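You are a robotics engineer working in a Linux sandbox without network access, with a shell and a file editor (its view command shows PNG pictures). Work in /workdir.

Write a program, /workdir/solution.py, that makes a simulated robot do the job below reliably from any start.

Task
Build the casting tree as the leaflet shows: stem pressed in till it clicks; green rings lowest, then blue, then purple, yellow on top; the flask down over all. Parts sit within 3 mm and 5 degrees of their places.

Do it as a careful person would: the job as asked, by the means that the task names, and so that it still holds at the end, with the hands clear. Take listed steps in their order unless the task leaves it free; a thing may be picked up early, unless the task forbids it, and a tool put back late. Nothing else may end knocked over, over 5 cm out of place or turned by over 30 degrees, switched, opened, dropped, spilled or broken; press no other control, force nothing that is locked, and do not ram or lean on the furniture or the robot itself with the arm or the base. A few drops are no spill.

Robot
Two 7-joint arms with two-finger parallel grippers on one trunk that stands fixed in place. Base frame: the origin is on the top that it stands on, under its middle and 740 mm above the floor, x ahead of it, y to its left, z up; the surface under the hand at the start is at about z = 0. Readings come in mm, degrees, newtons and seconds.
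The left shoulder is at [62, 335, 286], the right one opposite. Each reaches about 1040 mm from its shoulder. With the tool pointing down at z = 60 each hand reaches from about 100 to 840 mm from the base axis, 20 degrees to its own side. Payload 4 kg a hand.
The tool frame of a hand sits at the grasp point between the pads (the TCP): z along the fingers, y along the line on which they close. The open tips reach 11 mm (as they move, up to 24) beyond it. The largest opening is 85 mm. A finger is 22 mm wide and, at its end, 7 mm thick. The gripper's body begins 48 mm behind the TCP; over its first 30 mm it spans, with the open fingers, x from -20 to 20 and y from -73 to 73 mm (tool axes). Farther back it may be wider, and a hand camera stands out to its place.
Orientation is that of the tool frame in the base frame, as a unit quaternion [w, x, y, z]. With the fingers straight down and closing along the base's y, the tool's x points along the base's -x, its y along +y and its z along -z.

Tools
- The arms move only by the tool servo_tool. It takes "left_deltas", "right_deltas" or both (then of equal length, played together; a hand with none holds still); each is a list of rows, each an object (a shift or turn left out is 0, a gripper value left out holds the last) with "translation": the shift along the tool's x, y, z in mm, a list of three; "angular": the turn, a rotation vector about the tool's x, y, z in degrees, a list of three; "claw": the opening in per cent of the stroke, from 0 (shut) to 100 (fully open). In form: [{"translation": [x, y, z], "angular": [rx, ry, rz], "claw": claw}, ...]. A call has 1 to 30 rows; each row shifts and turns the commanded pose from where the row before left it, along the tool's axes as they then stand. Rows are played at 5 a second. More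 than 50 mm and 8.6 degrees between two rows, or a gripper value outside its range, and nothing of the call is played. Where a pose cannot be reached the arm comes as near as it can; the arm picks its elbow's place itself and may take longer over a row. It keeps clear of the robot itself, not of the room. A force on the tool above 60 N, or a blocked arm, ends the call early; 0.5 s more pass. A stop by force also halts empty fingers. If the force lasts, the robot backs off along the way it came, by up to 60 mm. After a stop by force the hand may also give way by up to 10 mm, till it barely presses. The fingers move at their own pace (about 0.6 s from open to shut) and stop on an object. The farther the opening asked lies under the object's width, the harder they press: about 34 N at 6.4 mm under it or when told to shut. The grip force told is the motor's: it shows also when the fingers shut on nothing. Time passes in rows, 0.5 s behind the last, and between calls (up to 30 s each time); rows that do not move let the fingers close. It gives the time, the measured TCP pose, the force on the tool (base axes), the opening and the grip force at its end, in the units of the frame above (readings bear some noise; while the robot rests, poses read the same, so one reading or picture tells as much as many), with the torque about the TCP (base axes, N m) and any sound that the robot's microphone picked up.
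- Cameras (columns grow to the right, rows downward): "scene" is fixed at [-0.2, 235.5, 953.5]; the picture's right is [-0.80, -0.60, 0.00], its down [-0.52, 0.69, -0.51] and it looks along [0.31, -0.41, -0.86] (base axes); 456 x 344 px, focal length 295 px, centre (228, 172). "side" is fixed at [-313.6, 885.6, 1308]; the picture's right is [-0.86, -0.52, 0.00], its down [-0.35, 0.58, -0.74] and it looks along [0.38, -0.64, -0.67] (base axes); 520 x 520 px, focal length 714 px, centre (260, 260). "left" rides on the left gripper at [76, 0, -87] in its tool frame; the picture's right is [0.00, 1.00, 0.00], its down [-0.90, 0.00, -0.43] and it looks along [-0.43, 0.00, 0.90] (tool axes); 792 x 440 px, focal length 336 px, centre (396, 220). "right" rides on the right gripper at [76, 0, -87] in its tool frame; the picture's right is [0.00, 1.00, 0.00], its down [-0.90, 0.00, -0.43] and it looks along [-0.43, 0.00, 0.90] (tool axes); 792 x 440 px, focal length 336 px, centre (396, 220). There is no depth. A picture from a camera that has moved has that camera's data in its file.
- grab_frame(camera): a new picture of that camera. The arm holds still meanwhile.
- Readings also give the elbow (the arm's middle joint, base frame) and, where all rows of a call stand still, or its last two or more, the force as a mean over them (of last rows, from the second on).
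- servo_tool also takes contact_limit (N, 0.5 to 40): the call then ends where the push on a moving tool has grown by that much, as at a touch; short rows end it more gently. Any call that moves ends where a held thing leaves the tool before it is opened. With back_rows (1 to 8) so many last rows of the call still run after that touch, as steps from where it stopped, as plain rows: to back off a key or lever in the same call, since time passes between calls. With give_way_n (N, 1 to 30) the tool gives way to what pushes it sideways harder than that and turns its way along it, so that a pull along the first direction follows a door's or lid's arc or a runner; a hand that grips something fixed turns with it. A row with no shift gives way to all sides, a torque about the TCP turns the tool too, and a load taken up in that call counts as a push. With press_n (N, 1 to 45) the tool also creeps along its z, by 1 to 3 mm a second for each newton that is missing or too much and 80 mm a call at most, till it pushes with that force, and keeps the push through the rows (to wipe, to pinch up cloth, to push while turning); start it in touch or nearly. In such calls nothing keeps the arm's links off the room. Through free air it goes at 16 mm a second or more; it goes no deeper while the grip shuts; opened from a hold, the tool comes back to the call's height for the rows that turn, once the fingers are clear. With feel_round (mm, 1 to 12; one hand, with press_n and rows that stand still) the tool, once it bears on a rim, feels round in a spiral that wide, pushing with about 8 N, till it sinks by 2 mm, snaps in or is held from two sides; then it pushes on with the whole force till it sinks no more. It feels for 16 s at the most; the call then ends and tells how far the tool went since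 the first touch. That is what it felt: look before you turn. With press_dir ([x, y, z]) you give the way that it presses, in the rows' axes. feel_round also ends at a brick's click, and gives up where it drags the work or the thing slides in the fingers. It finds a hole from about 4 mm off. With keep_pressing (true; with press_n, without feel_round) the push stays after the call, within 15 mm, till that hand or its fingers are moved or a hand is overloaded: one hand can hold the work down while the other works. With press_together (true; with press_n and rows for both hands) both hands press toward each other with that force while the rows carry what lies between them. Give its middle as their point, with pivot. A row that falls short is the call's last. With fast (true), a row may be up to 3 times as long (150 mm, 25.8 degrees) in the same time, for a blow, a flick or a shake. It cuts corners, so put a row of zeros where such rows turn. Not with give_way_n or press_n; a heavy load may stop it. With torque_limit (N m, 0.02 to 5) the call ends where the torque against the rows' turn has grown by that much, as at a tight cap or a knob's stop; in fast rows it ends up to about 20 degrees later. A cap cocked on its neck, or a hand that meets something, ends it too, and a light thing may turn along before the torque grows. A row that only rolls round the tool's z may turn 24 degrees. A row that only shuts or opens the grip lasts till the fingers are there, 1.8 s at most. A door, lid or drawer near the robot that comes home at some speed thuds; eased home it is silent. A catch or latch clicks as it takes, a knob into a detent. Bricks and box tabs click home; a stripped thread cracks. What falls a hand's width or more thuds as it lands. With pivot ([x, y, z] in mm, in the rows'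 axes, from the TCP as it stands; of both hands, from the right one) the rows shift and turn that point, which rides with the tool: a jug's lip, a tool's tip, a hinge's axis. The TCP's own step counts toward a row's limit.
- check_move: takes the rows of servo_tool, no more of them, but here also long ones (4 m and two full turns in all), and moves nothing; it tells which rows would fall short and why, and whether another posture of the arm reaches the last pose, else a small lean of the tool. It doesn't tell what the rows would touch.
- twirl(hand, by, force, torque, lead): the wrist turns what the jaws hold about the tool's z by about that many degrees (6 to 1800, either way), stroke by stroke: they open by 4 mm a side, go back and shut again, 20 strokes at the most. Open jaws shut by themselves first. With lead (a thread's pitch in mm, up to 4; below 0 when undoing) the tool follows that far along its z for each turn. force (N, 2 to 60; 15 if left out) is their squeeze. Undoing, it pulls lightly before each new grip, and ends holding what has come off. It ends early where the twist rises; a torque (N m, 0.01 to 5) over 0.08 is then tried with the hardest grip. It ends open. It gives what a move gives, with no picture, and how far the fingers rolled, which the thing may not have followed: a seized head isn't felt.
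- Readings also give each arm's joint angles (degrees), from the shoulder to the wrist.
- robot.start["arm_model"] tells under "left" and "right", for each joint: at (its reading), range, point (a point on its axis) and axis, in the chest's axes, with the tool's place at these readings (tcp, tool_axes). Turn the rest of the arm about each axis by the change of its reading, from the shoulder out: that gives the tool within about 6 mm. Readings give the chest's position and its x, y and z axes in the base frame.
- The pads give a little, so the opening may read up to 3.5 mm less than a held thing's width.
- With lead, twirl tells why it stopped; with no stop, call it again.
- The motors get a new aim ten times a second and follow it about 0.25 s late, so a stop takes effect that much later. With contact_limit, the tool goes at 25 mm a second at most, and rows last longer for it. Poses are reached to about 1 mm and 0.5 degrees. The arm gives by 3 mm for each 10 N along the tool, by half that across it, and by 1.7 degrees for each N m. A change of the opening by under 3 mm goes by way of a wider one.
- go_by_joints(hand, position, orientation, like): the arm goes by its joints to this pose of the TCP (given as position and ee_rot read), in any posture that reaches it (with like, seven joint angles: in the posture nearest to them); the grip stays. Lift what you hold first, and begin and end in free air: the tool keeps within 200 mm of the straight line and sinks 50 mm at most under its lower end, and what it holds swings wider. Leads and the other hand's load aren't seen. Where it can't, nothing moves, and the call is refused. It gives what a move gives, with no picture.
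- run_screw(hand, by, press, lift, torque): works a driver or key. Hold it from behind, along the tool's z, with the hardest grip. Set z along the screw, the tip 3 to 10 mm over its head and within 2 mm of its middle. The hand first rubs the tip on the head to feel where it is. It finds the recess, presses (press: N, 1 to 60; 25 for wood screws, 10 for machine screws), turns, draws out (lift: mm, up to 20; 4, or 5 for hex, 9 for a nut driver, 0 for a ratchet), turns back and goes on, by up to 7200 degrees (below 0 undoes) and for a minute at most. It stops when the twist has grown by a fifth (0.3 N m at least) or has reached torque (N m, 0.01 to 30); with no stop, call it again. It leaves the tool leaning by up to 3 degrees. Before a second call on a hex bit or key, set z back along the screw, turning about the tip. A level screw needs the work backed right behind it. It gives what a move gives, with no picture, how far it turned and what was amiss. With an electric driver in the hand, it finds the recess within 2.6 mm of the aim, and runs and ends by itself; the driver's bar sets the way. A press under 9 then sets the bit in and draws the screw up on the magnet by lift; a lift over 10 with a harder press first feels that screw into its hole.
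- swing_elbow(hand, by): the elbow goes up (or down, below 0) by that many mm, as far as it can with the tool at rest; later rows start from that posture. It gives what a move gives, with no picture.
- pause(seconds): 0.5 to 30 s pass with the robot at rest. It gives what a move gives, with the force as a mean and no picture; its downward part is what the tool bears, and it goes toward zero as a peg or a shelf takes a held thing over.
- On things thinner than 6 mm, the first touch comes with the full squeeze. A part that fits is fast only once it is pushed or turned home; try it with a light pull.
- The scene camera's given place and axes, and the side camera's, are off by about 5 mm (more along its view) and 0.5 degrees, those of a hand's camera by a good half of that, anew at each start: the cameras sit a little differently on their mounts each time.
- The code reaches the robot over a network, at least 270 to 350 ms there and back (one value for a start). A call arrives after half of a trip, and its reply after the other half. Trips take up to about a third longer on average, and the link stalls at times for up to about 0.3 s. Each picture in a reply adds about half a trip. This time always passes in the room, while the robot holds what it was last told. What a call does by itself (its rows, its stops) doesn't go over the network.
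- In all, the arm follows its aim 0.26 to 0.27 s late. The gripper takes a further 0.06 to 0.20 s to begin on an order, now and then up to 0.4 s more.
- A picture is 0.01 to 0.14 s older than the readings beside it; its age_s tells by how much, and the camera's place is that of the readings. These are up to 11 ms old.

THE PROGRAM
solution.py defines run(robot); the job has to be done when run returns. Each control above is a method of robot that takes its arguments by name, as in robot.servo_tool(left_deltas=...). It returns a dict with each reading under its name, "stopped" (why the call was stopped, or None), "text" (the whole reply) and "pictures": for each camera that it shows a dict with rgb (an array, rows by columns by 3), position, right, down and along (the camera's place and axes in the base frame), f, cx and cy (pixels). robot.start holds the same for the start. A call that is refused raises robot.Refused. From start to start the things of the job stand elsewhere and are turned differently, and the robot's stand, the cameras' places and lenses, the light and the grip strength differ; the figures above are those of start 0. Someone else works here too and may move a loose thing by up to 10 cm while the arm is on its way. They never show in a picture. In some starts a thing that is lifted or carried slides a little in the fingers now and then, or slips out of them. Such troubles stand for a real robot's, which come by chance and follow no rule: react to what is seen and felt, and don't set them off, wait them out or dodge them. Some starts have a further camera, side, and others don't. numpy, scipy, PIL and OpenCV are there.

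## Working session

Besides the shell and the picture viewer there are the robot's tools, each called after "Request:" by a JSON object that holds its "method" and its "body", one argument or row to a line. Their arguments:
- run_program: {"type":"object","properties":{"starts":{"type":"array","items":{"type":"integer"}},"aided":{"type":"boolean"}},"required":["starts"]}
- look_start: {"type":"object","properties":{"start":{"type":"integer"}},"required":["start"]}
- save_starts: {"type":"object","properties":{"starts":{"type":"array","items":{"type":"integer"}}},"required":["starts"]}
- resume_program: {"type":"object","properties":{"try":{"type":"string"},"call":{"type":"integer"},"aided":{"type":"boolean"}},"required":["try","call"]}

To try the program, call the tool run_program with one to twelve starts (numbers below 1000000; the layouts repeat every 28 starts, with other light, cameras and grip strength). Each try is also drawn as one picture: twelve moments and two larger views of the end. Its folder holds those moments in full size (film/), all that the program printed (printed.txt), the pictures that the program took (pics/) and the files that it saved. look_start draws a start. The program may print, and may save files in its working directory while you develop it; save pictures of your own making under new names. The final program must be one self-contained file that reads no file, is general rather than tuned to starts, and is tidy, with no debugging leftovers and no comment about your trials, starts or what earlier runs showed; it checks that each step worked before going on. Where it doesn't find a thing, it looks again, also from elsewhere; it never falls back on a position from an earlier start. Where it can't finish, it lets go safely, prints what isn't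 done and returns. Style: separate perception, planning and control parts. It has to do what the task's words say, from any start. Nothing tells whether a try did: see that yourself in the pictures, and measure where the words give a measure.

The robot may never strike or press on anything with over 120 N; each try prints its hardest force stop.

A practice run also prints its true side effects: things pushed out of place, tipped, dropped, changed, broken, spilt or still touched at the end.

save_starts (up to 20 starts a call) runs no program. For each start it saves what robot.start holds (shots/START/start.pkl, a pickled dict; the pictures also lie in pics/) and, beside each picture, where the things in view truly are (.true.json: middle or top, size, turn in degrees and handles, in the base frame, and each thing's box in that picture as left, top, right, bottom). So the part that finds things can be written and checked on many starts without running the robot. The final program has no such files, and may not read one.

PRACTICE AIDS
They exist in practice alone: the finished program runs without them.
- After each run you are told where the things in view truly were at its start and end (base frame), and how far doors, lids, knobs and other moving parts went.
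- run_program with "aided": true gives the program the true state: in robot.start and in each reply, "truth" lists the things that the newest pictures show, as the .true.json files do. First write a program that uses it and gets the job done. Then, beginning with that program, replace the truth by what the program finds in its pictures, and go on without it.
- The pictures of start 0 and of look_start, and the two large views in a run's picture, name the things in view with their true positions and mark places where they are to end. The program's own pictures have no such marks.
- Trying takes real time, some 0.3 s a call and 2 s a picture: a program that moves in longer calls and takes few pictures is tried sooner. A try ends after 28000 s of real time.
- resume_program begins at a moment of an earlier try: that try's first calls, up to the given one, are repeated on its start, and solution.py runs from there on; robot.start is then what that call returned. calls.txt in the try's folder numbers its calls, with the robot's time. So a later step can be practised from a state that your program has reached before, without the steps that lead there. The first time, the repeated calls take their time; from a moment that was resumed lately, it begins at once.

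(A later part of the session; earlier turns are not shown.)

```bash
cd /workdir; cat src/6_job.py
```

```text
# ======================================================================================
# The job
# ======================================================================================

# Where the right hand looks from (x, y, z, yaw, lean); the left one mirrors it about the bench's middle.
LOOKOUTS = [(400, -400, 335, 85, 0), (470, -330, 335, 130, 0), (540, -250, 345, 180, 14),
            (330, -170, 335, 180, -4), (400, -130, 335, 230, 10), (340, -330, 335, 262, 0)]
SEARCH = 1.4 * np.array([0 * UP, 0 * UP, NORTH, -NORTH, EAST, -EAST, 0 * UP, 2 * NORTH, -2 * NORTH])
MOST_STEPS, MOST_TROUBLES = 50, 14


class Builder:
    def __init__(self, robot):
        self.robot = robot
        self.arms = [Arm(robot, "right"), Arm(robot, "left")]
        for arm, other in itertools.permutations(self.arms):
            arm.chain.posts += other.chain.links(other.chain.solve([other.parking])[0], LINK_RADIUS + 14)
        self.bench = Bench()
        self.surveys = 0
        self.outdated = True

    # Getting about

    def go(self, arm, goal, gap=None, high=False, onward=()):
        """Takes the tool to a pose in free air, from which it can go onward, once the other arm is out of the way."""
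        for other in self.arms:
            if other is not arm and other.busy:
                self.park(other)
        arm.busy = True
        with arm.remembering_failure(goal):
            self.travel(arm, goal, gap, high, onward)

    def travel(self, arm, goal, gap, high, onward=()):
        balls, step = hand_balls(max(gap or 0, arm.gap)), 45
        if arm.load:
            balls = np.r_[balls, load_balls(arm.load.kind, arm.hold)]
            step = 20 if arm.load.kind == "flask" else 35
        routes = plan_routes(None if high else Scene(self.bench), arm.chain, arm.joints, arm.aim, goal, balls, step)
        rows = next((rows for rows in routes if arm.reaches(rows, goal, *onward)), None)
        if rows is None:
            raise NoWay(f"there is no clear way for the {arm.name} hand")
        arm.follow(rows, gap=gap, rest=3)
        above = arm.aim
        arm.settle()
        distance, angle = arm.pose.apart(above)
        if distance > 8 or angle > 3:
            raise Trouble(f"the {arm.name} hand fell short of its goal")
        arm.lift_elbow()
        if above.apart(goal)[0] > 1 and arm.move(above, goal, step=20, touch=3, rest=1):
            raise Trouble(f"the {arm.name} hand touched something on its way down")

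    def park(self, arm):
        try:
            self.travel(arm, arm.parking, None, True)
        except Trouble:
            if arm.aim.p[2] < CEILING:
                arm.move(arm.aim.shifted(UP * (CEILING + 20 - arm.aim.p[2])), step=20)
            arm.go_by_joints(arm.parking)
        arm.busy = False

    # Looking

    def survey(self):
        """Looks over the whole bench with both hands, and again from elsewhere while something is missing."""
        views = []
        for shift, swing in ((0, 0), (45, 25), (-45, -25)):
            for arm in sorted(self.arms, key=lambda arm: not arm.busy):
                own = []
                for x, y, z, yaw, lean in LOOKOUTS:
                    place = [x - abs(shift), y + shift if arm.side < 0 else -130 - y - shift, z]
                    try:
                        self.go(arm, pointing_down(place, -arm.side * (yaw + swing), lean), STROKE, high=True)
                    except NoWay:
                        self.park(arm)
                    own.append(arm.look())
                if not self.surveys:
                    calibrate(own)
                views += own
            self.surveys += 1
            self.bench.take_stock(views)
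            if not self.bench.missing():
                break
        self.outdated = False

    def look(self, arm):
        """Takes a picture, and notes if it shows that the flask has been moved."""
        view = arm.look()
        self.outdated |= any(has_gone(flask, view, self.bench.one("base")) for flask in self.bench.all("flask", "loose"))
        return view

    def measure_hold(self, arm):
        """Takes a picture and learns from it how the load sits in the hand."""
        view = self.look(arm)
        if not holds_load(arm):
            raise Trouble(f"the {arm.load.kind} part is not in the hand")
        found = locate_held(arm.load.kind, arm.grasp, view)
        distance, angle = arm.grasp.apart(found.pose)
        slipped = distance > 2 or angle > 3
        seen = found.quality > (GOOD if slipped else 0.3)
        if seen:
            arm.hold, arm.grasp = found.pose, found.pose if slipped else arm.grasp
        return view, seen

    def confirm_hold(self, arm):
        """Measures the hold, and calls for a new plan if it has changed much."""
        view, seen = self.measure_hold(arm)
        distance, angle = arm.hold.apart(arm.planned_hold)
        if distance > 3 or angle > 6:
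            raise Slipped(f"the {arm.load.kind} part has slipped in the fingers")
        return view, seen

    def views_of_tree(self, arm, count, distance=200):
        """Pictures of the tree from several sides."""
        base, scene, views = self.bench.one("base").pose, Scene(self.bench), []
        for yaw in np.linspace(0, 360, count, endpoint=False):
            poses = []
            for lean, swing in itertools.product((-15, -5, 5), (0, 20, -20, 40, -40)):
                tool = pointing_down(np.zeros(3), yaw + swing, lean)
                camera = tool @ CAMERA_MOUNT
                poses.append(tool.shifted(base(UP * 125) - distance * camera.axis - camera.p))
            usable = (arm.chain.solve(poses)[1] > 8) & (scene.clearance(poses, hand_balls(STROKE)) > 12)
            for pose in itertools.islice(itertools.compress(poses, usable), 3):
                with contextlib.suppress(NoWay):
                    self.go(arm, pose, STROKE)
                    views.append(self.look(arm))
                    break
        return views

    # Picking up

    def choose(self, kind):
        """The thing to take next, the plan for it, and whether that builds it in or only puts it by."""
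        bench, flask = self.bench, self.bench.one("flask")
        things = bench.all(kind, "askew")[:1] or bench.all(kind, "loose")
        if not things:
            raise Trouble(f"no {kind} part was found")
        targets = homes(bench.without(things[0]), kind)
        choice = plan_next(bench, things, targets, self.arms)
        if choice:
            return *choice, True
        if things[0].home:
            things[0].place = "built"
            raise Trouble(f"no hand can get at the {kind} ring that sits askew")
        if flask and kind != "flask" and plan_next(bench.without(flask), things, targets, self.arms):
            things = [flask]
        choices = [(thing, plan_transfer(bench, thing, resting_places(bench, thing, self.arms), self.arms), False)
                   for thing in things]
        if not any(plan for _, plan, _ in choices):
            raise Trouble(f"no hand can get at a {kind} part")
        return min((choice for choice in choices if choice[1]), key=lambda choice: choice[1].cost)

    def pick(self, thing, plan):
        """Looks at the thing from close by and takes it. Returns False if it needs a new plan."""
        arm, hold, kind = plan.arm, plan.grip.hold, thing.kind
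        thing.pose = plan.grip.pose
        planned = thing.pose @ hold.inverse()
        try:
            self.go(arm, backed(planned, HOVER), OPENINGS[kind], onward=[planned, planned.shifted(way_out(thing))])
        except NoWay:
            return False
        found = locate(thing, [self.look(arm)])
        if found is None:
            self.bench.unconfirmed.append(thing.pose.p)
            arm.failures.append(backed(planned, HOVER))
            raise Trouble(f"the {kind} part is not where it was")
        if self.outdated:
            raise Trouble("the flask is not where it was")
        thing.pose = min(alike(kind, found.pose), key=lambda pose: pose.apart(thing.pose)[1])
        tool = thing.pose @ hold.inverse()
        distance, angle = tool.apart(planned)
        if distance > 3 or angle > (2.5 if thing.lying else 6):
            return False
        with arm.remembering_failure(backed(tool, HOVER)):
            self.take(arm, thing, hold)
        return True

    @staticmethod
    def take(arm, thing, hold):
        tool, kind = thing.pose @ hold.inverse(), thing.kind
        arm.creep(backed(tool, 24), -10 * tool.axis)
        if arm.move(tool.shifted(UP * 3 * thing.lying), step=4, touch=3.5, rest=1):
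            raise Trouble(f"the hand touched something on its way to the {kind} part")
        arm.settle()
        if thing.lying and arm.move(tool, step=0.7, touch=2):
            arm.move(arm.aim.shifted(UP * 1.5))
        grasp = arm.pose.inverse() @ thing.pose
        grasp.p[1] = hold.p[1]
        arm.shut()
        if abs(arm.gap - WIDTHS[kind]) > 3.5:
            raise Trouble(f"the fingers missed the {kind} part")
        step = way_out(thing)
        arm.load, arm.hold, arm.grasp = thing, grasp, grasp
        thing.place, thing.home = "held", None
        arm.move(arm.aim.shifted(step), step=5, rest=1)

    # Putting in place

    def deliver(self, arm, home=None):
        """Builds in what the hand holds, best at this home. Without one, or where it cannot, it puts it by."""
        kind = arm.load.kind
        build_in = {"stem": self.press_stem, "flask": self.lower_flask}.get(kind, self.insert_ring)
        self.measure_hold(arm)
        for _ in range(4):
            target, building = self.carry(arm, home)
            with contextlib.suppress(Slipped):
                return (build_in if building else self.put_by)(arm, target)
        raise Trouble(f"the {kind} part keeps slipping")

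    def carry(self, arm, home):
        """Takes the load to before a target. Returns that, and whether it is a home rather than a resting place."""
        thing, options = arm.load, [Grip(None, arm.hold, 0)]
        arm.planned_hold = arm.hold
        for building in (True, False) if home else (False,):
            if building:
                targets = [(pose, 6.0 * (pose.apart(home)[0] > 5)) for pose, _ in homes(self.bench, thing.kind)]
            else:
                targets = resting_places(self.bench, thing, self.arms)
            for _ in range(3):
                plan = plan_transfer(self.bench, thing, targets, [arm], options)
                if plan is None:
                    break
                tool = plan.target @ arm.hold.inverse()
                with contextlib.suppress(NoWay):
                    self.go(arm, tool.shifted(approach(thing.kind, plan.target)), onward=[tool, backed(tool, HOVER)])
                    return plan.target, building
        raise Trouble(f"there is no place for the {thing.kind} part as it is held")

    @staticmethod
    def let_go(arm, pose, place):
        thing = arm.load
        arm.open(OPENINGS[thing.kind])
        thing.pose, thing.place = pose, place
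        arm.move(backed(arm.aim, 20), step=4, rest=0)
        arm.move(backed(arm.aim, HOVER - 20), step=12, rest=1)

    def put_by(self, arm, target):
        thing = arm.load
        if thing.kind in RINGS and target.p[2] > STEM_SEAT:
            self.feel_into(arm, target)
            return self.let_go(arm, seated(target), "askew")
        self.confirm_hold(arm)
        tool = target @ arm.hold.inverse()
        arm.move(tool.shifted(UP * 12), step=15)
        arm.settle()
        arm.move(tool.shifted(UP * 10), tool.shifted(-UP * 6), step=1.5, touch=6 if thing.kind == "flask" else 2)
        self.let_go(arm, arm.pose @ arm.hold, "loose")
        if thing.kind in RINGS:
            thing.pose = ring_at(thing.kind, np.r_[thing.pose.p[:2], 4], [self.look(arm)], 8).pose
        self.outdated |= locate(thing, [self.look(arm)]) is None

    def line_up(self, arm, target, distance, landmark):
        """Holds the load before its target. Returns the target as this hand's camera sees it from there."""
        for _ in range(4):
            before = arm.hold
            arm.move((target @ before.inverse()).shifted(target.axis * distance), step=8)
            view, seen = self.confirm_hold(arm)
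            if seen and before.apart(arm.hold)[0] < 2 and before.apart(arm.hold)[1] < 3:
                found = fit(landmark.kind, landmark.pose, [view], np.array([1, 1, 0.3, 0.1, 0.1, 0.5]))
                return target.shifted((found.pose.p - landmark.pose.p) * (found.quality > 0.4))
        raise Trouble(f"the {arm.load.kind} part cannot be made out in the hand")

    @staticmethod
    def push_in(arm, target, start, force):
        """Pushes the load along the target's axis until it meets this force. Returns how much is left to go."""
        tool = target @ arm.hold.inverse()
        if start:
            arm.creep(tool.shifted(target.axis * start), target.axis * 6)
        ahead = ((arm.pose @ arm.hold).p - target.p) @ target.axis
        arm.move(tool.shifted(target.axis * (ahead - 1)), tool.shifted(-target.axis * 2.5), step=1.3, touch=force)
        return float(((arm.pose @ arm.hold).p - target.p) @ target.axis)

    def press_stem(self, arm, home):
        stem = arm.load
        for aside in 0.6 * SEARCH:
            target = self.line_up(arm, home, STANDOFFS["stem"], self.bench.one("base")) @ Pose(aside)
            arm.heard = ""
            left = self.push_in(arm, target, STEM_HOLE_DEPTH + 4, 6)
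            if left < 6 and "snap" not in arm.heard:
                left = self.push_in(arm, target, 0, 18)
            if "snap" in arm.heard:
                self.let_go(arm, home, "built")
                return self.measure_tree(arm, stem)
            arm.move(arm.aim.shifted(home.axis * (STANDOFFS["stem"] - left)), step=4)
        raise Trouble("the stem does not click in")

    def measure_tree(self, arm, stem):
        found = fit("stem", stem.pose, self.views_of_tree(arm, 3), np.array([1.5, 1.5, 1.5, 1, 1, 2]))
        if found.quality < GOOD or abs(found.pose.p[2] - stem.pose.p[2]) > 3:
            stem.place = "loose"
            raise Trouble("the stem does not sit in the base")
        stem.pose = found.pose

    def feel_into(self, arm, socket):
        """Puts the held ring's peg into a socket, trying around it where the peg catches."""
        kind = arm.load.kind
        for aside in SEARCH:
            target = self.line_up(arm, socket, STANDOFFS[kind] - 4, self.bench.one("stem")) @ Pose(aside)
            left = self.push_in(arm, target, SOCKET_DEPTH + 3, 5)
            if 2.5 <= left < SOCKET_DEPTH - 3:
                left = self.push_in(arm, target, 0, 9)
            if left < 2.5:
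                return
            arm.move(arm.aim.shifted(socket.axis * (SOCKET_DEPTH + 6 - left)), step=4, rest=0)
        arm.failures.append(backed(socket @ arm.hold.inverse(), HOVER))
        raise Trouble(f"the {kind} ring does not go into its socket")

    def insert_ring(self, arm, home):
        ring = arm.load
        self.feel_into(arm, home)
        ring.home = home
        self.let_go(arm, seated(home), "built")
        self.check_rings(arm, [ring], [self.look(arm)])

    def check_rings(self, arm, rings, views):
        """Marks the rings that are gone from their sockets or sit badly; in doubt it looks from more sides."""
        verdicts = [judge_ring(ring.kind, ring.home, views) for ring in rings]
        if len(views) < 3 and not all(right and found.quality > 0.35 for found, right in verdicts):
            views = views + self.views_of_tree(arm, 3)
            verdicts = [judge_ring(ring.kind, ring.home, views) for ring in rings]
        for ring, (found, right) in zip(rings, verdicts):
            if found.quality < 0.15:
                ring.place, self.outdated = "loose", True
            elif not right and ring.tries < 3:
                ring.pose, ring.place, ring.tries = found.pose, "askew", ring.tries + 1

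    def lower_flask(self, arm, home):
        flask = arm.load
        for _ in range(3):
            for height, next_height in ((STANDOFFS["flask"] - 6, 100), (96, 27)):
                self.measure_hold(arm)
                tool = home @ arm.hold.inverse()
                arm.creep(tool.shifted(UP * height), UP * 4)
                if arm.move(tool.shifted(UP * next_height), step=4, touch=2.5):
                    break
            else:
                if self.seat_flask(arm, home):
                    self.let_go(arm, home, "built")
                    return self.check_flask(arm, flask)
            arm.move(arm.aim.shifted(UP * 12), step=4)
            self.measure_hold(arm)
            arm.move((home @ arm.hold.inverse()).shifted(UP * STANDOFFS["flask"]), step=6)
        raise Trouble("the flask does not go down over the tree")

    def seat_flask(self, arm, home):
        """Feels the flask into the base. Its edge slides down the lip under the hand, but catches across from it."""
        near = unit((arm.pose.p - home.p) * [1, 1, 0])
        for toward, aside in ((2, 0), (2, 1.3), (2, -1.3), (3, 0), (1, 0)):
            self.measure_hold(arm)
            left = self.push_in(arm, home.shifted(toward * near + aside * np.cross(UP, near)), 16, 8)
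            if left < 3:
                return True
            arm.move(arm.aim.shifted(UP * max(4, 22 - left)), step=4)
        return False

    def check_flask(self, arm, flask):
        views = [arm.look()]
        for _ in range(2):
            found = fit("flask", flask.pose, views, np.array([3, 3, 3, 1.5, 1.5, 0]), reaches=(10, 6, 3, 1.5, 1.5))
            if found.quality > 0.3 and np.linalg.norm(found.pose.p - flask.pose.p) < 2.8:
                return
            views += self.views_of_tree(arm, 2, 290)
        flask.pose, flask.place = (found.pose, "askew") if found.quality > 0.3 else (flask.pose, "loose")
        raise Trouble("the flask does not sit on the base")

    # The whole

    def undone(self):
        """The kinds of parts that are not all built in, in the order in which they are due."""
        return [kind for kind in ORDER if len(self.bench.all(kind, "built")) < COUNTS[kind]]

    def step(self):
        """Builds in one part, or does what has to come before that."""
        if self.outdated:
            self.survey()
        if not self.bench.one("base"):
            raise Stuck("the base was not found")
        if self.undone()[0] == "flask" and not self.bench.all("flask", "askew"):
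            arm = next(arm for arm in self.arms if arm.busy)
            self.check_rings(arm, [ring for ring in self.bench.things if ring.home], self.views_of_tree(arm, 4))
            if self.outdated:
                return
        kind = self.undone()[0]
        for _ in range(7):
            thing, plan, building = self.choose(kind)
            if self.pick(thing, plan):
                return self.deliver(plan.arm, plan.target if building else None)
        raise Trouble(f"the {kind} part cannot be made out")

    def free_hands(self):
        """Puts by what a hand still holds, and gets the fingers clear of what is around them."""
        for arm in self.arms:
            if arm.busy:
                arm.settle()
                if arm.load and holds_load(arm):
                    self.deliver(arm)
                    continue
                if arm.load:
                    arm.load.place = "loose"
                arm.open(max(arm.gap + 8, 20) if arm.gap < 30 else arm.gap)
                if arm.aim.p[2] < CEILING:
                    arm.move(backed(arm.aim, 30), step=6)

    def build(self):
        troubles, troubled = 0, False
        for _ in range(MOST_STEPS):
            if not self.undone():
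                return
            try:
                if troubled:
                    self.free_hands()
                troubled = False
                self.step()
            except (Trouble, self.robot.Refused) as trouble:
                troubles, troubled, self.outdated = troubles + 1, True, True
                print(f"Trying again: {trouble}")
                if troubles > MOST_TROUBLES:
                    raise Stuck(str(trouble))
        raise Stuck("too many steps had to be repeated")

    def withdraw(self):
        """Ends with the hands empty and away from the work."""
        for arm in self.arms:
            with contextlib.suppress(Trouble, self.robot.Refused):
                if arm.load:
                    self.free_hands()
            with contextlib.suppress(Trouble, self.robot.Refused):
                if arm.load:
                    arm.move(arm.aim.shifted(-UP * arm.aim.p[2]), step=5, touch=2 + 4 * (arm.load.kind == "flask"))
                    self.let_go(arm, arm.pose @ arm.hold, "loose")
                if arm.busy:
                    self.park(arm)


def holds_load(arm):
    return abs(arm.gap - WIDTHS[arm.load.kind]) < 0.7 * WIDTHS[arm.load.kind]


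def run(robot):
    builder = Builder(robot)
    try:
        builder.build()
        print("The casting tree is built.")
    except Stuck as reason:
        print(f"Not finished, as {reason}. Still to be built in: {', '.join(builder.undone())}.")
    builder.withdraw()
```

```bash
cd /workdir; cat src/1_geometry.py src/2_models.py src/3a_camera.py
```

```text
"""Builds the casting tree: stem, green, blue and purple rings, the yellow ring, then the flask.

Units are millimetres, degrees and newtons. The parts of this file: geometry, models of the things
and of the robot, perception, planning, control, and the job that uses them.
"""
import contextlib
import itertools
from collections import namedtuple
from functools import cached_property

import cv2
import numpy as np
from scipy import ndimage
from scipy.optimize import linear_sum_assignment
from scipy.spatial import cKDTree
from scipy.spatial.transform import Rotation


# ======================================================================================
# Geometry
# ======================================================================================

EAST, NORTH, UP = np.eye(3)


def unit(v):
    v = np.asarray(v, float)
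    return v / np.linalg.norm(v, axis=-1, keepdims=True)


def turn(vector):
    """Rotation matrix (or matrices) of a rotation vector in degrees."""
    return Rotation.from_rotvec(np.radians(vector)).as_matrix()


def turn_vector(matrix):
    return np.degrees(Rotation.from_matrix(matrix).as_rotvec())


def squared_up(matrix):
    """The rotation matrix nearest to a rounded one."""
    return Rotation.from_matrix(matrix).as_matrix()


def angle_between(a, b):
    return float(np.degrees(np.arccos(np.clip(unit(a) @ unit(b), -1, 1))))


def heading(direction):
    return float(np.degrees(np.arctan2(direction[1], direction[0])))


def distances(points, a, b):
    """From each point to the segment between a and b."""
    share = np.clip((points - a) @ (b - a) / ((b - a) @ (b - a)), 0, 1)
    return np.linalg.norm(points - a - share[..., None] * (b - a), axis=-1)


class Pose:
    """A rigid placement; calling it maps points from its own frame to the outer one."""

    def __init__(self, p=(0, 0, 0), R=np.eye(3)):
        self.p, self.R = np.array(p, float), np.array(R, float)

    def __call__(self, points):
        return np.asarray(points) @ self.R.T + self.p

    def __matmul__(self, other):
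        return Pose(self(other.p), self.R @ other.R)

    @property
    def axis(self):
        return self.R[:, 2]

    def inverse(self):
        return Pose(-self.p @ self.R, self.R.T)

    def shifted(self, step):
        """Moved by a step in the outer frame."""
        return Pose(self.p + step, self.R)

    def nudged(self, change):
        """Moved and turned by six numbers in its own frame."""
        return self @ Pose(change[:3], turn(change[3:]))

    def offset_to(self, other):
        """The six numbers that nudge this pose onto the other."""
        return np.r_[(other.p - self.p) @ self.R, turn_vector(self.R.T @ other.R)]

    def apart(self, other):
        offset = self.offset_to(other)
        return np.linalg.norm(offset[:3]), np.linalg.norm(offset[3:])

    def toward(self, other, share):
        return self.nudged(self.offset_to(other) * share)


def spun(yaw, p=(0, 0, 0)):
    return Pose(p, turn(UP * yaw))


def pointing_down(p, yaw, lean=0.0):
    """A tool pose with the fingers down; a positive lean makes the camera look more steeply."""
    return Pose(p, turn(UP * yaw) @ np.diag([-1.0, 1.0, -1.0]) @ turn(NORTH * lean))


# ======================================================================================
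# Models of the things and of the robot
# ======================================================================================

class Shape:
    """A union of convex pieces, each spanned by two cross-sections of equally many points."""

    def __init__(self, pieces, spacing=1.6):
        self.pieces = pieces
        self.corners = np.concatenate(pieces)
        skin = []
        for piece in pieces:
            a, b = np.split(piece, 2)
            steps = int(np.linalg.norm(b - a, axis=1).max() / spacing) + 2
            skin.append(np.linspace(a, b, steps).reshape(-1, 3))
        skin = np.concatenate(skin)
        self.skin = skin[np.unique(np.round(skin / spacing), axis=0, return_index=True)[1]]
        self.middle = self.skin.mean(0)
        self.radius = np.linalg.norm(self.skin - self.middle, axis=1).max()


def circle(radius, z, count=32):
    angles = np.arange(count) * 2 * np.pi / count
    return np.c_[radius * np.cos(angles), radius * np.sin(angles), np.full(count, z)]


def cone(z0, r0, z1, r1, count=32):
    return np.r_[circle(r0, z0, count), circle(r1, z1, count)]


def box(xs, ys, zs):
    return np.array([[x, y, z] for z in zs for x in xs for y in ys], float)


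# A ring's frame: origin in the middle of the band, the peg along -z, the finger hole along y.
RING_BORE, RING_TOP, PEG_TIP = 9.5, 13.5, 31.0
RACK_TOP = 15.0
RACKED_HEIGHT = 35.0
LYING = {"green": (85.5, 4.3), "blue": (90.0, 3.4), "purple": (88.0, 3.0), "yellow": (83.4, 5.5)}  # tilt, height


def ring_shape(thick, wide, bevel, swell=(1, 1), head=None):
    """thick and wide give the band at the peg and at the top; swell says how late it grows."""
    angles = np.linspace(0, 2 * np.pi, 33)
    height = (1 + np.cos(angles)) / 2
    outer = RING_BORE + thick[0] + (thick[1] - thick[0]) * height ** swell[0]
    half = (wide[0] + (wide[1] - wide[0]) * height ** swell[1]) / 2
    inner = np.full_like(outer, RING_BORE)
    r = np.stack([inner, inner + bevel, outer - bevel, outer] * 2, 1)
    y = np.stack([half - bevel, half, half, half - bevel], 1)
    y = np.c_[y, -y]
    sections = np.stack([r * np.sin(angles)[:, None], y, np.minimum(r * np.cos(angles)[:, None], RING_TOP)], -1)
    pieces = [np.r_[a, b] for a, b in zip(sections, sections[1:])]
    pieces.append(cone(0.25 - PEG_TIP, 1.88, 0.3 - outer[16], 1.88, 16))
    if head:
        pieces.append(cone(outer[0] - 0.5, head[0], head[2], head[1], 16))
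    return Shape(pieces)


# The stem's frame: origin in the middle of the grip on its top tube, x along a side of its foot.
STEM_FOOT = -109.5
STEM_TOP = 6.4
SOCKET_LEAN = 41.0
SOCKET_DEPTH = 11.0
TIERS = {"green": (-69.2, 45), "blue": (-42.3, 0), "purple": (-15.3, 45)}


def socket_mouths(colour):
    """Poses of the mouths for one colour in the stem's frame: z out of the hole, x level."""
    if colour == "yellow":
        return [Pose(UP * STEM_TOP)]
    height, first = TIERS[colour]
    mouth = Pose([0, -15.85, height], turn(EAST * SOCKET_LEAN))
    return [spun(first + yaw) @ mouth for yaw in (0, 90, 180, 270)]


def stem_shape():
    profile = [(-93.4, 11.7), (-85.3, 6.45), (-12.0, 6.45), (-6.2, 4.9)]
    pieces = [cone(*a, *b) for a, b in zip(profile, profile[1:])]
    pieces += [cone(-6.2, 4.54, STEM_TOP, 4.54), box((-4.9, 4.9), (-4.9, 4.9), (STEM_FOOT, -93.4))]
    pieces += [mouth(cone(-17, 4.5, 0, 4.5, 24)) for tier in TIERS for mouth in socket_mouths(tier)]
    return Shape(pieces, 2.4)


# The base's frame: origin on the table under its middle, the two tabs along y.
BASE_FLOOR, BASE_LIP, BASE_RADIUS = 34.0, 46.0, 58.0
STEM_SEAT = 38.0 - STEM_FOOT
STEM_HOLE_DEPTH = 16.0

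# The flask's frame: origin in the middle of its upper rim.
FLASK_RADIUS, RIM_RADIUS, MOUTH_RADIUS, FLASK_HEIGHT = 50.5, 50.0, 49.2, 152.0

RINGS = ("green", "blue", "purple", "yellow")
ORDER = ("stem", *RINGS, "flask")
COUNTS = {"base": 1, "stem": 1, "green": 4, "blue": 4, "purple": 4, "yellow": 1, "flask": 1}
SHAPES = {
    "green": ring_shape((1.7, 4.8), (5.1, 10.65), 1.04, (4.55, 4.55)),
    "blue": ring_shape((1.9, 1.75), (6.8, 6.9), 0.53),
    "purple": ring_shape((1.5, 1.65), (3.6, 3.6), 0.25, head=(2.53, 3.43, 13.6)),
    "yellow": ring_shape((1.98, 4.94), (5.76, 12.6), 0.9, (4.57, 4.78)),
    "stem": stem_shape(),
    "base": Shape([cone(26.5, BASE_RADIUS, BASE_LIP, BASE_RADIUS, 96), cone(0, 50, 26.5, 50, 96),
                   cone(BASE_FLOOR, 51.6, BASE_LIP, 54, 96), cone(BASE_FLOOR, 51, BASE_FLOOR, 21, 96),
                   cone(BASE_FLOOR, 21, 54, 12.3)]
                  + [box((-12, 12), (y, y + 4), (0, 4)) for y in (-68, -64, -60, -56, 52, 56, 60, 64)], 3),
    "flask": Shape([cone(-FLASK_HEIGHT, FLASK_RADIUS, 0, FLASK_RADIUS, 96)], 3),
}

# The hand, in the tool frame.
CAMERA_MOUNT = Pose([76, 0, -87], np.c_[NORTH, unit([-0.9032, 0, -0.4292]), unit([-0.4292, 0, 0.9032])])
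STROKE = 85.0
PAD_HALF_WIDTH = 11.0
HAND_CORE = np.array([[0, 0, 0, 25], [81, 0, -105, 30]] + [[0, 0, z, 46] for z in (-80, -140, -200, -255)], float)

# The rest of the robot: the arms' links, and the mast between the arms that carries the scene camera.
LINK_RADIUS = 52.0
MAST = [(np.zeros(3), np.array([-190.0, -25, 900]), 28.0), (np.zeros(3), UP * 90, 48.0)]


def fingertip(gap):
    """How far the fingers reach beyond the tool's origin at this opening."""
    return 24.3 - 13.0 * ((gap / 2 - 4) / 38.7) ** 2


def pad_shape(gap):
    """The two pads with their rounded corners."""
    tip, arc = fingertip(gap), np.radians(np.linspace(0, 90, 5))
    face = [(side * (5.94 + 5.06 * np.cos(a)), tip - 5.06 + 5.06 * np.sin(a)) for side in (1, -1) for a in arc]
    face += [(PAD_HALF_WIDTH, tip - 37.5), (-PAD_HALF_WIDTH, tip - 37.5)]
    return Shape([np.array([[x, side * y, z] for y in (gap / 2, gap / 2 + 6.44) for x, z in face])
                  for side in (1, -1)], 20)


def finger_blocks(gap):
    """Convex blocks that enclose the fingers, for masking them in pictures."""
    half, tip = gap / 2, fingertip(gap)
    finger = [box((-11, 11), (half, half + 7), (tip - 38, tip)),
              box((-9, 9), (half, half + 14), (tip - 44, tip - 5)),
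              np.r_[box((-18, 18), (half + 1, half + 32), (tip - 56, tip - 41)),
                    box((-19, 19), (half / 3, 75), (-66, -64))]]
    return finger + [block * [1, -1, 1] for block in finger]


def hand_balls(gap):
    """Balls (x, y, z, radius) that enclose the hand; all but the pads' include a margin."""
    half, tip = gap / 2, fingertip(gap)
    finger = [(x, half + 3.3, tip - back, 3.6) for x in (-7.4, 0, 7.4) for back in (3.6, 10, 17, 24, 32)]
    finger += [(x, half + 8, tip - back, 5.5) for x in (-4, 4) for back in (11, 20, 29, 37)]
    finger += [(x, half + out, tip - 48, 10) for x in (-6, 6) for out in (10, 22)]
    for share in (0.3, 0.65, 1.0):
        z = tip - 48 - share * (38 + gap / 12)
        finger += [(x, half + 22 + share * (29 - 0.66 * half), z, 13) for x in (-7, 7)]
        finger += [(x, half + 10 + share * (2 - half), z, 12) for x in (-10, 10)]
    body = [(0, y, -78, 24) for y in (-26, 0, 26)] + [(0, 0, z, 44) for z in (-125, -160, -200, -240, -280)]
    body += [(x, y, -108, 14) for x, y, _ in circle(28, 0, 8)]
    body += [(-45, y, z, 17) for y in (-9, 9) for z in (-91, -112)]
    body += [(81, 0, -99, 25), (55, 0, -116, 14)] + [(62, y, -153, 26) for y in (-28, 0, 28)]
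    return np.array(finger + [(x, -y, z, r) for x, y, z, r in finger] + body, float)


# ======================================================================================
# Perception: cameras and colours
# ======================================================================================

BENCH = np.array([[-50.0, -580.0], [690.0, 440.0]])
WOOD = np.array([170.0, 147.0, 117.0])

# Each colour is a set of conditions on u = log(red / green), v = log(blue / green) and the brightness.
TINTS = {
    "green": lambda u, v, light: [ramp(-0.6 * v - u, 0.05, 0.14), ramp(v, -0.07, -0.17), ramp(u, 0.11, 0.05)],
    "blue": lambda u, v, light: [ramp(v - u, 0.1, 0.55), ramp(u, 0, -0.2)],
    "purple": lambda u, v, light: [ramp(u + v, 0.1, 0.5), ramp(v, -0.05, 0.15), ramp(u, 0.03, 0.15)],
    "yellow": lambda u, v, light: [ramp(u + v, -0.2, -0.45), ramp(u, 0.02, 0.08), ramp(u, 0.6, 0.4)],
    "stem": lambda u, v, light: [ramp(u + 0.3 * v, 0.25, 0.6), ramp(v - 0.3 * u, 0.05, -0.1)],
    "base": lambda u, v, light: [ramp(light, 105, 80), ramp(v, -0.2, -0.1), ramp(np.abs(u), 0.35, 0.2)],
    "wood": lambda u, v, light: [ramp(np.abs(u + 0.58 * v), 0.07, 0.03), ramp(np.abs(v + 0.25), 0.14, 0.1),
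                                 ramp(light, 40, 60)],
    "flask": lambda u, v, light: [ramp(np.log(light / cv2.morphologyEx(light, cv2.MORPH_OPEN, np.ones((7, 7)))),
                                       0.03, 0.25), ramp(v, -0.3, -0.18)],
}


def sample(image, pixels, outside=0.0):
    """The image's values at pixels of any shape."""
    flat = np.asarray(pixels, np.float32).reshape(-1, 2)
    padded = np.resize(flat, (len(flat) // 1000 + 1, 1000, 2))
    values = cv2.remap(image, padded, None, cv2.INTER_LINEAR, borderValue=(outside,) * 3)
    return values.reshape(-1, *image.shape[2:])[:len(flat)].reshape(pixels.shape[:-1] + image.shape[2:])


def ramp(values, low, high):
    return np.clip((values - low) / (high - low), 0, 1)


def with_shaded_lines(tint, light):
    """Adds thin dark lines near the tint: a dull colour does not show on narrow parts that lie in shade."""
    around = cv2.morphologyEx(light, cv2.MORPH_CLOSE, np.ones((9, 9)))
    lines = ramp(np.log(around / light), 0.2, 0.55) * ramp(around, 95, 130)
    near = cv2.dilate(cv2.erode(tint, np.ones((3, 3))), cv2.getStructuringElement(cv2.MORPH_ELLIPSE, (25, 25)))
    return np.maximum(tint, np.minimum(lines, near)).astype(np.float32)


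def paint(canvas, outlines, value=1):
    """Fills the convex hull of each set of pixels."""
    for pixels in outlines:
        hull = cv2.convexHull(np.round(np.clip(pixels, -9999, 9999) * 16).astype(np.int32))
        cv2.fillConvexPoly(canvas, hull, value, shift=4)
    return canvas


class Camera:
    """A hand's camera, with what has been learnt about its mount and its colours."""

    def __init__(self):
        self.mount = CAMERA_MOUNT
        self.wood = WOOD
        self.offsets = []

    def view(self, picture, tool_position, gap):
        axes = squared_up(np.c_[picture["right"], picture["down"], picture["along"]])
        tool = Pose(picture["position"], axes) @ CAMERA_MOUNT.inverse()
        self.offsets.append(tool.p - tool_position)
        tool.p = (tool.p - np.mean(self.offsets, 0) + tool_position) / 2
        return View(self, picture["rgb"], picture["f"], (picture["cx"], picture["cy"]), tool, gap)


class View:
    """One picture, with the pose of the tool that took it."""

    def __init__(self, camera, rgb, focal, centre, tool, gap):
        self.camera, self.rgb, self.tool, self.gap = camera, np.asarray(rgb), tool, gap
        self.focal, self.centre = focal, np.array(centre) - 0.5
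        self.maps = {}

    @property
    def pose(self):
        return self.tool @ self.camera.mount

    def project(self, points):
        local = self.pose.inverse()(points)
        return local[..., :2] / local[..., 2:].clip(1) * self.focal + self.centre

    def rays(self, pixels):
        flat = (np.asarray(pixels) - self.centre) / self.focal
        return unit(np.concatenate([flat, np.ones_like(flat[..., :1])], -1)) @ self.pose.R.T

    def at_height(self, pixels, z):
        rays = self.rays(pixels)
        return self.pose.p + rays * (z - self.pose.p[2]) / np.minimum(rays[..., 2:], -1e-3)

    def distance(self, point):
        return float(np.linalg.norm(point - self.pose.p))

    def blank(self):
        return np.zeros(self.rgb.shape[:2], np.uint8)

    @cached_property
    def image(self):
        return self.rgb.astype(np.float32)

    @cached_property
    def darkness(self):
        return -np.log(self.image.mean(2) + 15) / 0.7

    @cached_property
    def unhidden(self):
        """1 where the picture shows something other than the hand's own fingers."""
        fingers = paint(self.blank(), [self.project(self.tool(block)) for block in finger_blocks(self.gap)])
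        return 1 - cv2.dilate(fingers, np.ones((3, 3))).astype(np.float32)

    def shows(self, points):
        """Which points are in the picture and clear of the fingers; those between the pads always are."""
        held = np.abs(self.tool.inverse()(points)) < [40, self.gap / 2 - 0.5, 30]
        return (sample(self.unhidden, self.project(points)) > 0.99) | held.all(-1)

    def tint(self, kind):
        """How much each pixel has the colour of this kind of thing, from 0 to 1."""
        if kind not in self.maps:
            light = cv2.GaussianBlur(self.image, (0, 0), 0.6) * (WOOD / self.camera.wood) + 4
            r, g, b = np.log(light).transpose(2, 0, 1)
            tint = np.minimum.reduce(TINTS[kind](r - g, b - g, light.mean(2))).astype(np.float32)
            self.maps[kind] = with_shaded_lines(tint, light.mean(2)) if kind == "green" else tint
        return self.maps[kind]
```

```bash
cd /workdir; cat src/3c_fit.py src/3d_bench.py
```

```text
# ======================================================================================
# Perception: poses of known shapes
# ======================================================================================

Fit = namedtuple("Fit", "pose quality doubt")


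def best_first(fits):
    return sorted(fits, key=lambda found: -found.quality)


def moved(pose, change, axes):
    """The pose shifted along and turned about the given axes, through its own origin."""
    return Pose(pose.p + axes @ change[:3], turn(axes @ change[3:]) @ pose.R)


def facing(views, point, most=6):
    """The nearest views that show the point."""
    return sorted((view for view in views if view.shows(point)), key=lambda view: view.distance(point))[:most]


def search(kind, guesses, views, spread, axes=np.eye(3)):
    """The pose near one of the guesses at which the shape lies on its own colour and covers it best."""
    rng, shape, windows = np.random.default_rng(0), SHAPES[kind], []
    skin = shape.skin[rng.permutation(len(shape.skin))[:120]]
    p, R = np.array([pose.p for pose in guesses]), np.array([pose.R for pose in guesses])
    middle = (p + R @ shape.middle).mean(0)
    for view in views:
        scale = view.focal / view.distance(middle)
        half = int(scale * (1.3 * shape.radius + 2 * max(spread[:3]))) + 2
        corner = np.round(view.project(middle)) - half
        tint = sample(view.tint(kind), np.mgrid[:2 * half, :2 * half].T + corner)
        spots = np.argwhere(tint.T > 0.5).astype(np.float32)
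        windows.append((view, scale, corner, tint, spots[rng.permutation(len(spots))[:50]]))
    for share in (1, 0.7, 0.5, 0.35, 0.25, 0.15, 0.1):
        parents = np.resize(np.arange(len(p)), max(200, 8 * len(p)))
        changes = rng.normal(size=(len(parents), 6)) * spread * share
        changes[:len(p)] = 0
        p, R = p[parents] + changes[:, :3] @ axes.T, turn(changes[:, 3:] @ axes.T) @ R[parents]
        points, score = skin @ R.transpose(0, 2, 1) + p[:, None], np.zeros(len(p))
        for view, scale, corner, tint, spots in windows:
            pixels = (view.project(points) - corner).astype(np.float32)
            blur = np.clip(0.4 * share * max(spread[:3]) * scale, 0.7, 12)
            score += sample(cv2.GaussianBlur(tint, (0, 0), blur), pixels).mean(1)
            if len(spots) > 5:
                squares = ((pixels ** 2).sum(2)[..., None] - 2 * pixels @ spots.T).min(1) + (spots ** 2).sum(1)
                score += np.exp(-squares / (0.16 * shape.radius * scale) ** 2).mean(1)
        best = np.argsort(-score)[:int(25 * share) + 3]
        p, R = p[best], R[best]
    return Pose(p[0], R[0])


def outline_edges(kind, pose, view, reach):
    """The outline's points that the view shows, their normals, where their edges are, and which are clear."""
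    points, normals = outline(SHAPES[kind], pose, view)
    shown = view.shows(pose(points))
    points, normals = points[shown], normals[shown]
    tint = None if kind == "flask" else view.tint(kind)
    edges = (points, normals, *find_edges(view, tint, view.project(pose(points)), normals, reach))
    if kind != "flask":
        return edges
    body = points[:, 2] < -10
    return [np.concatenate([side[body], rim]) for side, rim in zip(edges, rim_edges(pose, view, reach))]


def rim_edges(pose, view, reach):
    """The same for the flask's upper rim: from afar a thin bright line, from close by the end of the dark inside."""
    close = view.distance(pose.p) < 190
    points = circle(MOUTH_RADIUS if close else RIM_RADIUS, 0, 240)
    pixels = view.project(pose(points))
    normals = unit(view.project(pose(points * 1.01)) - pixels)
    along = unit(np.roll(pixels, -1, 0) - np.roll(pixels, 1, 0))
    normals = unit(normals - along * (normals * along).sum(1, keepdims=True))
    steps = np.arange(-reach - 5, reach + 5.01, 0.25)
    profile = np.log(sample(view.image, pixels[:, None] + normals[:, None] * steps[:, None]).mean(-1) + 10)
    half = np.clip(view.focal / np.linalg.norm(pose(points) - view.pose.p, axis=1), 1, 2.5)[:, None, None]

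    def brightness(offset, width):
        weights = np.exp(-((steps - steps[20:-20, None] - offset) / width) ** 2)
        return (weights * profile[:, None]).sum(-1) / weights.sum(-1)

    if close:
        rise, inside = brightness(0.7, 0.7) - brightness(-0.7, 0.7), brightness(-3, 1.5)
        score = np.tanh(5 * rise) - 2 * (inside - inside.min(1, keepdims=True))
        score[rise < ndimage.maximum_filter1d(rise, 7, axis=1)] = -1
    else:
        score = 10 * (brightness(0, half) - np.maximum(brightness(-2 * half, half), brightness(2 * half, half)))
    found = pixels + normals * steps[20:-20][score.argmax(1), None]
    shown = view.shows(pose(points))
    return points[shown], normals[shown], found[shown], score.max(1)[shown] > 0.4


def fit(kind, pose, views, slack, axes=np.eye(3), start=None, reaches=(4, 2.5, 1.5, 1.5)):
    """Fits the shape's outline to the views. Slack is how far it may plausibly be off the given pose.

    Quality is the share of the outline that is confirmed; doubt is the spread left in the six numbers.
    """
    change, slack = np.zeros(7), np.r_[slack, 0.3] + 1e-4
    if start is not None:
        change[:6] = np.r_[(start.p - pose.p) @ axes, turn_vector(start.R @ pose.R.T) @ axes]

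    def errors(change):
        at = moved(pose, change[:6], axes)
        return np.concatenate([((view.project(at(points)) - found) * normals).sum(1) + change[6]
                               for view, (points, normals, found, _) in zip(views, edges)])

    for reach in reaches:
        edges = [outline_edges(kind, moved(pose, change[:6], axes), view, reach) for view in views]
        clear = np.concatenate([edge[3] for edge in edges] + [np.zeros(0, bool)])
        if clear.sum() < 12:
            return Fit(pose, 0.0, slack[:6])
        change, error, doubt = settle(errors, change, slack, 0.25 * reach, clear)
    return Fit(moved(pose, change[:6], axes), float(np.mean(clear & (np.abs(error) < 0.8))), doubt[:6])


# ======================================================================================
# Perception: finding the things on the bench
# ======================================================================================

RESTING = np.array([1, 1, 0.05, 0.002, 0.002, 1.0])
CELL, CEILING = 5.0, 275.0


def bench_grid(cell, z=0.0):
    xs, ys = np.meshgrid(*[np.arange(low, high, cell) for low, high in BENCH.T], indexing="ij")
    return np.stack([xs, ys, np.full_like(xs, z)], -1)


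def sweep(kind, views, z, pattern, cell=2.5):
    """Scores for a level pattern (a function of the radius) at height z, all over the bench."""
    grid = bench_grid(cell, z)
    radii = np.hypot(*np.mgrid[-36:37, -36:37]) * cell
    kernel = pattern(radii).astype(np.float32)
    kernel = np.where(kernel > 0, kernel / kernel[kernel > 0].sum(), kernel / max(-kernel[kernel < 0].sum(), 1e-6))
    total, count = 0, 1.0
    for view in views:
        pixels = view.project(grid)
        shown = sample(view.unhidden, pixels)
        weight = cv2.filter2D(shown, -1, kernel.clip(0)) ** 4
        total = total + weight * np.sqrt(cv2.filter2D(sample(view.tint(kind), pixels) * shown, -1, kernel).clip(0))
        count = count + weight
    return grid, total / count


def peaks(grid, scores, apart, least, most):
    """The places of the highest scores, each the highest within so many cells."""
    top = (scores == ndimage.maximum_filter(scores, 2 * apart + 1)) & (scores > least)
    return grid[top][np.argsort(-scores[top])[:most]]


def ring_at(kind, place, views, reach=4.0):
    """The best fit of a ring near a place: upright in a rack, lying flat, or propped on something."""
    tilt, height = LYING[kind]
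    level = min((0, RACK_TOP, BASE_FLOOR), key=lambda z: abs(z + height - place[2]))
    flat = [spun(yaw, np.r_[place[:2], level + height]) @ Pose(R=turn(EAST * tilt)) for yaw in range(0, 360, 20)]
    trials = [(flat, [reach, reach, 0.4, 0.5, 0.5, 12], 0.06), (flat, [reach, reach, 4, 10, 10, 12], 0)]
    if place[2] > RACK_TOP + 10:
        upright = [spun(yaw, np.r_[place[:2], RACKED_HEIGHT]) for yaw in range(0, 180, 20)]
        trials.insert(0, (upright, [reach, reach, 0.4, 0.4, 0.4, 12], 0.12))
    scored = []
    for guesses, spread, bonus in trials:
        start = search(kind, guesses, views, np.array(spread) * [1, 1, 0.5, 0.5, 0.5, 1])
        found = fit(kind, start, views, spread, reaches=(2.5, 1.5, 1.5))
        scored.append((found.quality + bonus, found))
        if found.quality > 0.6:
            break
    return max(scored, key=lambda entry: entry[0])[1]


def find_rings(kind, views, most):
    """Fits of the rings of one colour, the best first."""
    sweeps = [sweep(kind, views, z, lambda r: (r < 14) * 1.0 - (np.abs(r - 21) < 3)) for z in (4, 19, RACKED_HEIGHT)]
    grids, scores = map(np.array, zip(*sweeps))
    level = scores.argmax(0)[None]
    grid = np.take_along_axis(grids, level[..., None], 0)[0]
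    places = peaks(grid, scores.max(0), 7, 0.12, most + 3)
    fits = [ring_at(kind, place, facing(views, place)) for place in places]
    kept = []
    for found in best_first(fits):
        if all(np.linalg.norm(found.pose.p - other.pose.p) > 12 for other in kept):
            kept.append(found)
    return kept


def stem_at(place, views):
    """The best fit of the stem near a place: standing on its foot or, if the place is low, lying."""
    if place[2] > 40:
        spread = np.array([5, 5, 0.3, 0.2, 0.2, 10])
        guesses = [spun(yaw, np.r_[place[:2], -STEM_FOOT]) for yaw in range(0, 90, 15)]
    else:
        spread = np.array([7, 7, 4, 6, 6, 6])
        guesses = [spun(yaw, place) @ Pose(R=turn(EAST * tilt)) @ spun(roll, -SHAPES["stem"].middle)
                   for yaw in range(0, 360, 15) for tilt, roll in ((81, 0), (90, 22), (90, 45), (90, 68))]
    return fit("stem", search("stem", guesses, views, spread), views, spread)


def find_stem(views):
    places = [place for z in (60, 19) for place in peaks(*sweep("stem", views, z, lambda r: (r < 14) * 1.0), 12, 0.2, 3)]
    fits = []
    for place in places:
        fits.append(stem_at(place, facing(views, place)))
        if fits[-1].quality > 0.65:
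            break
    return best_first(fits)


def find_base(views):
    fits = []
    for place in peaks(*sweep("base", views, 40, lambda r: (r < 55) * 1.0 - (np.abs(r - 76) < 8)), 20, 0.3, 3):
        near = facing(views, place)
        first = fit("base", Pose(place * [1, 1, 0]), near, RESTING * 10, reaches=(10, 5, 2)).pose
        tabs = np.concatenate([box((-8, 8), (y, y + 6), (4, 4)) for y in (-66, 60)])
        darkness = [sum(sample(1 - view.tint("wood"), view.project(spun(yaw, first.p)(tabs))).sum() for view in near)
                    for yaw in range(0, 180, 3)]
        fits.append(fit("base", spun(3 * np.argmax(darkness), first.p), near, RESTING * 5))
    return best_first(fits)


def find_flask(views):
    pattern = lambda r: (np.abs(r - FLASK_RADIUS) < 2) * 1.0 - (np.abs(np.abs(r - FLASK_RADIUS) - 7) < 2)
    fits = [fit("flask", Pose(place), facing(views, place), RESTING * [5, 5, 5, 5, 5, 0])
            for place in peaks(*sweep("flask", views, FLASK_HEIGHT, pattern), 10, 0.1, 3)]
    return best_first(fits)


FINDERS = {"base": find_base, "stem": find_stem, "flask": find_flask}


def carve(views, flask):
    """Heights under which unknown things may stand: what lies before visible bench is free."""
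    ground = bench_grid(CELL).astype(np.float32)
    heights = np.full(ground.shape[:2], CEILING)
    for view in views:
        hidden = paint(view.blank(), [view.project(flask(SHAPES["flask"].corners * 1.05))] if flask else [])
        bench = np.maximum.reduce([view.tint(kind) for kind in ("wood", "yellow")]) > 0.5
        bench = cv2.erode((bench * view.unhidden * (1 - hidden)).astype(np.float32), np.ones((4, 4)))
        for z in np.arange(0, min(CEILING, view.pose.p[2] - 40), 6.0):
            open_ = heights > z
            heights[open_] = np.where(sample(bench, view.project(ground[open_] + UP * z)) > 0.9, z, heights[open_])
    return heights


# ======================================================================================
# Perception: what is known about the bench
# ======================================================================================

class Thing:
    """A part of the job. Its place is "loose", "held", "built" (where it belongs) or "askew" (badly built in)."""

    def __init__(self, kind, pose, place="loose"):
        self.kind, self.pose, self.place = kind, pose, place
        self.home, self.tries = None, 0

    @property
    def skin(self):
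        return self.pose(SHAPES[self.kind].skin)

    @property
    def lying(self):
        return self.pose.axis[2] < 0.55


class Bench:
    """The things that have been found, and the heights of whatever else stands around."""

    def __init__(self, things=(), heights=None):
        self.things, self.heights = list(things), heights
        self.unconfirmed = []

    def without(self, thing):
        return Bench([other for other in self.things if other is not thing], self.heights)

    def all(self, kind, place=None):
        return [thing for thing in self.things if thing.kind == kind and place in (None, thing.place)]

    def one(self, kind):
        return next(iter(self.all(kind)), None)

    def missing(self):
        return [kind for kind, count in COUNTS.items() if len(self.all(kind)) < count]

    def times_unconfirmed(self, pose):
        """How often a closer look has failed to show a thing that seemed to be here."""
        return sum(np.linalg.norm(pose.p - place) < 20 for place in self.unconfirmed)

    def take_stock(self, views):
        """Finds anew all that is neither built in nor held."""
        self.things = [thing for thing in self.things if thing.place in ("built", "held")
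                       or thing.place == "askew" and self.times_unconfirmed(thing.pose) < 3]
        for kind in self.missing():
            wanted = COUNTS[kind] - len(self.all(kind))
            fits = find_rings(kind, views, wanted) if kind in RINGS else FINDERS[kind](views)
            fits = [found for found in fits if found.quality > (0.25 if kind in RINGS else 0.4)]
            fits.sort(key=lambda found: 0.15 * self.times_unconfirmed(found.pose) - found.quality)
            self.things += [Thing(kind, found.pose, "built" if kind == "base" else "loose") for found in fits[:wanted]]
        flask = self.one("flask")
        self.heights = ndimage.grey_opening(ndimage.grey_closing(carve(views, flask and flask.pose), 3), 2)
        ground = bench_grid(CELL)[..., :2]
        shoulders = np.linalg.norm(np.abs(ground) - [50, 320], axis=-1) < 130
        self.heights[shoulders] = self.heights[shoulders].clip(0, RACK_TOP + 1)
        for thing in self.things:
            self.clear_under(thing)

    def clear_under(self, thing):
        """Takes a known thing out of the heights, as its own shape describes it better."""
        if thing.place == "held":
            return
        skin = thing.skin
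        if thing.kind in RINGS:
            racked = not thing.lying and abs(thing.pose.p[2] - RACKED_HEIGHT) < 4
            spots, reach, level = (thing.pose.p[None], 80, RACK_TOP + 1) if racked else (skin, 9, skin[:, 2].min())
            level = min(level, RACK_TOP + 1) * (level > 5)
        else:
            spots, reach, level = np.r_[skin, np.linspace(skin.mean(0), skin[::7], 6).reshape(-1, 3)], 16, 0
        near = cKDTree(spots[:, :2]).query(bench_grid(CELL)[..., :2], distance_upper_bound=reach)[0] < reach
        near &= (self.heights < skin[:, 2].max() + 80) | (thing.kind in ("flask", "base"))
        self.heights[near] = self.heights[near].clip(0, level)


def free_spots(bench, thing):
    """Places on the bench with much room around, away from the things that are still to be reached."""
    ground = bench_grid(CELL)
    others = [other for other in bench.things if other is not thing]
    room = np.minimum(ndimage.distance_transform_edt(np.pad(bench.heights == 0, 1))[1:-1, 1:-1] * CELL,
                      cKDTree(np.concatenate([other.skin[::5, :2] for other in others])).query(ground[..., :2])[0])
    needed = [other.pose.p[:2] for other in others if other.place == "loose" or other.kind == "base"]
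    score = room.clip(0, 110) + 0.3 * cKDTree(needed).query(ground[..., :2])[0].clip(0, 260)
    way = np.linalg.norm((ground - thing.pose.p)[..., :2], axis=-1)
    handy = np.all(np.abs(ground[..., :2] - [340, -140]) < [200, 345], -1) & ((way > 110) | (thing.place == "held"))
    return peaks(ground, (score - 0.06 * way) * handy * (room > (75 if thing.kind == "flask" else 45)), 12, 0, 4)


GOOD = 0.45


def locate(thing, views):
    """The fit of a loose thing in close views, if it is still about where it was."""
    slack = np.array([3, 3, 1, 3, 3, 8.0] if thing.pose.axis[2] < 0.98 else [3, 3, 0.5, 1, 1, 8.0])
    slack[5] *= thing.kind != "flask"
    found = fit(thing.kind, thing.pose, views, slack, reaches=(6, 4, 2, 1.5, 1.5))
    if thing.kind in RINGS and thing.place == "loose" and (found.quality < 0.65 or thing.lying):
        resting = ring_at(thing.kind, thing.pose.p, views, 5)
        found = resting if resting.quality > found.quality - 0.1 * thing.lying else found
    good = found.quality > (0.3 if thing.kind == "flask" else GOOD)
    return found if good and np.linalg.norm(found.pose.p - thing.pose.p) < 9 else None


def has_gone(flask, view, base):
    """Whether the picture shows the flask's place well, and not behind the tree, but not the flask."""
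    behind = distances(base.pose(UP * 120), view.pose.p, flask.pose(-UP * 50)) < 75
    if behind or view.pose.inverse()(flask.pose(SHAPES["flask"].corners))[:, 2].min() < 40:
        return False
    shown = len(outline_edges("flask", flask.pose, view, 2)[0])
    return shown > 170 and fit("flask", flask.pose, [view], RESTING * [2, 2, 2, 2, 2, 0]).quality < 0.22


def locate_held(kind, hold, view):
    """The fit of a held thing, as its pose in the tool frame. It may have slid or swung between the pads."""
    expected, axes = view.tool @ hold, view.tool.R
    if kind == "flask":
        best = Fit(expected, 0.0, None)
        for slide in (0, 7, -7, 14):
            if best.quality < 0.72:
                other = fit(kind, expected.shifted(slide * view.tool.axis), [view], np.array([4, 1, 3, 1.5, 3, 0]),
                            axes, reaches=(14, 8, 4, 2, 1.5, 1.5))
                best = other if other.quality > best.quality + 0.05 else best
    else:
        slack = np.array([1.5, 0.3, 1.5, 3, 5, 3] if kind in RINGS else [1.5, 0.3, 1.5, 1, 3, 5])
        best = fit(kind, expected, [view], slack, axes, reaches=(6, 4, 2, 1.5, 1.5))
        for wider in (2.5, 5):
            if best.quality < 0.65:
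                spread = slack * [wider, 1, wider, 2, wider, 2]
                start = search(kind, [expected], [view], spread, axes)
                other = fit(kind, expected, [view], spread, axes, start)
                best = other if other.quality > best.quality + 0.05 else best
    return best._replace(pose=view.tool.inverse() @ best.pose)


def seated(home):
    """How a ring rests in its socket: those on the side sag outward in the play that they have."""
    outward = 0 if home.axis[2] > 0.95 else np.sign(home.R[2, 1])
    return home @ Pose(-UP * PEG_TIP, turn(EAST * 5 * outward)) @ Pose(UP * (PEG_TIP + 0.3))


def judge_ring(kind, home, views):
    """The fit of a ring that was put into its socket, and whether it sits right."""
    expected = seated(home)
    found = fit(kind, expected, views, np.array([1, 1, 1, 3, 3, 5]), expected.R, reaches=(5, 3, 1.5, 1.5))
    if found.quality < 0.55:
        spread = np.array([3, 3, 4, 6, 6, 25])
        other = fit(kind, search(kind, [expected], views, spread, expected.R), views, spread, expected.R)
        found = other if other.quality > found.quality + 0.1 else found
    offset = min((expected.offset_to(found.pose @ spun(yaw)) for yaw in (0, 180)), key=lambda o: abs(o[5]))
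    return found, abs(offset[2]) < 2.2 and np.linalg.norm(offset[:2]) < 4.5 and abs(offset[5]) < 3.2
```

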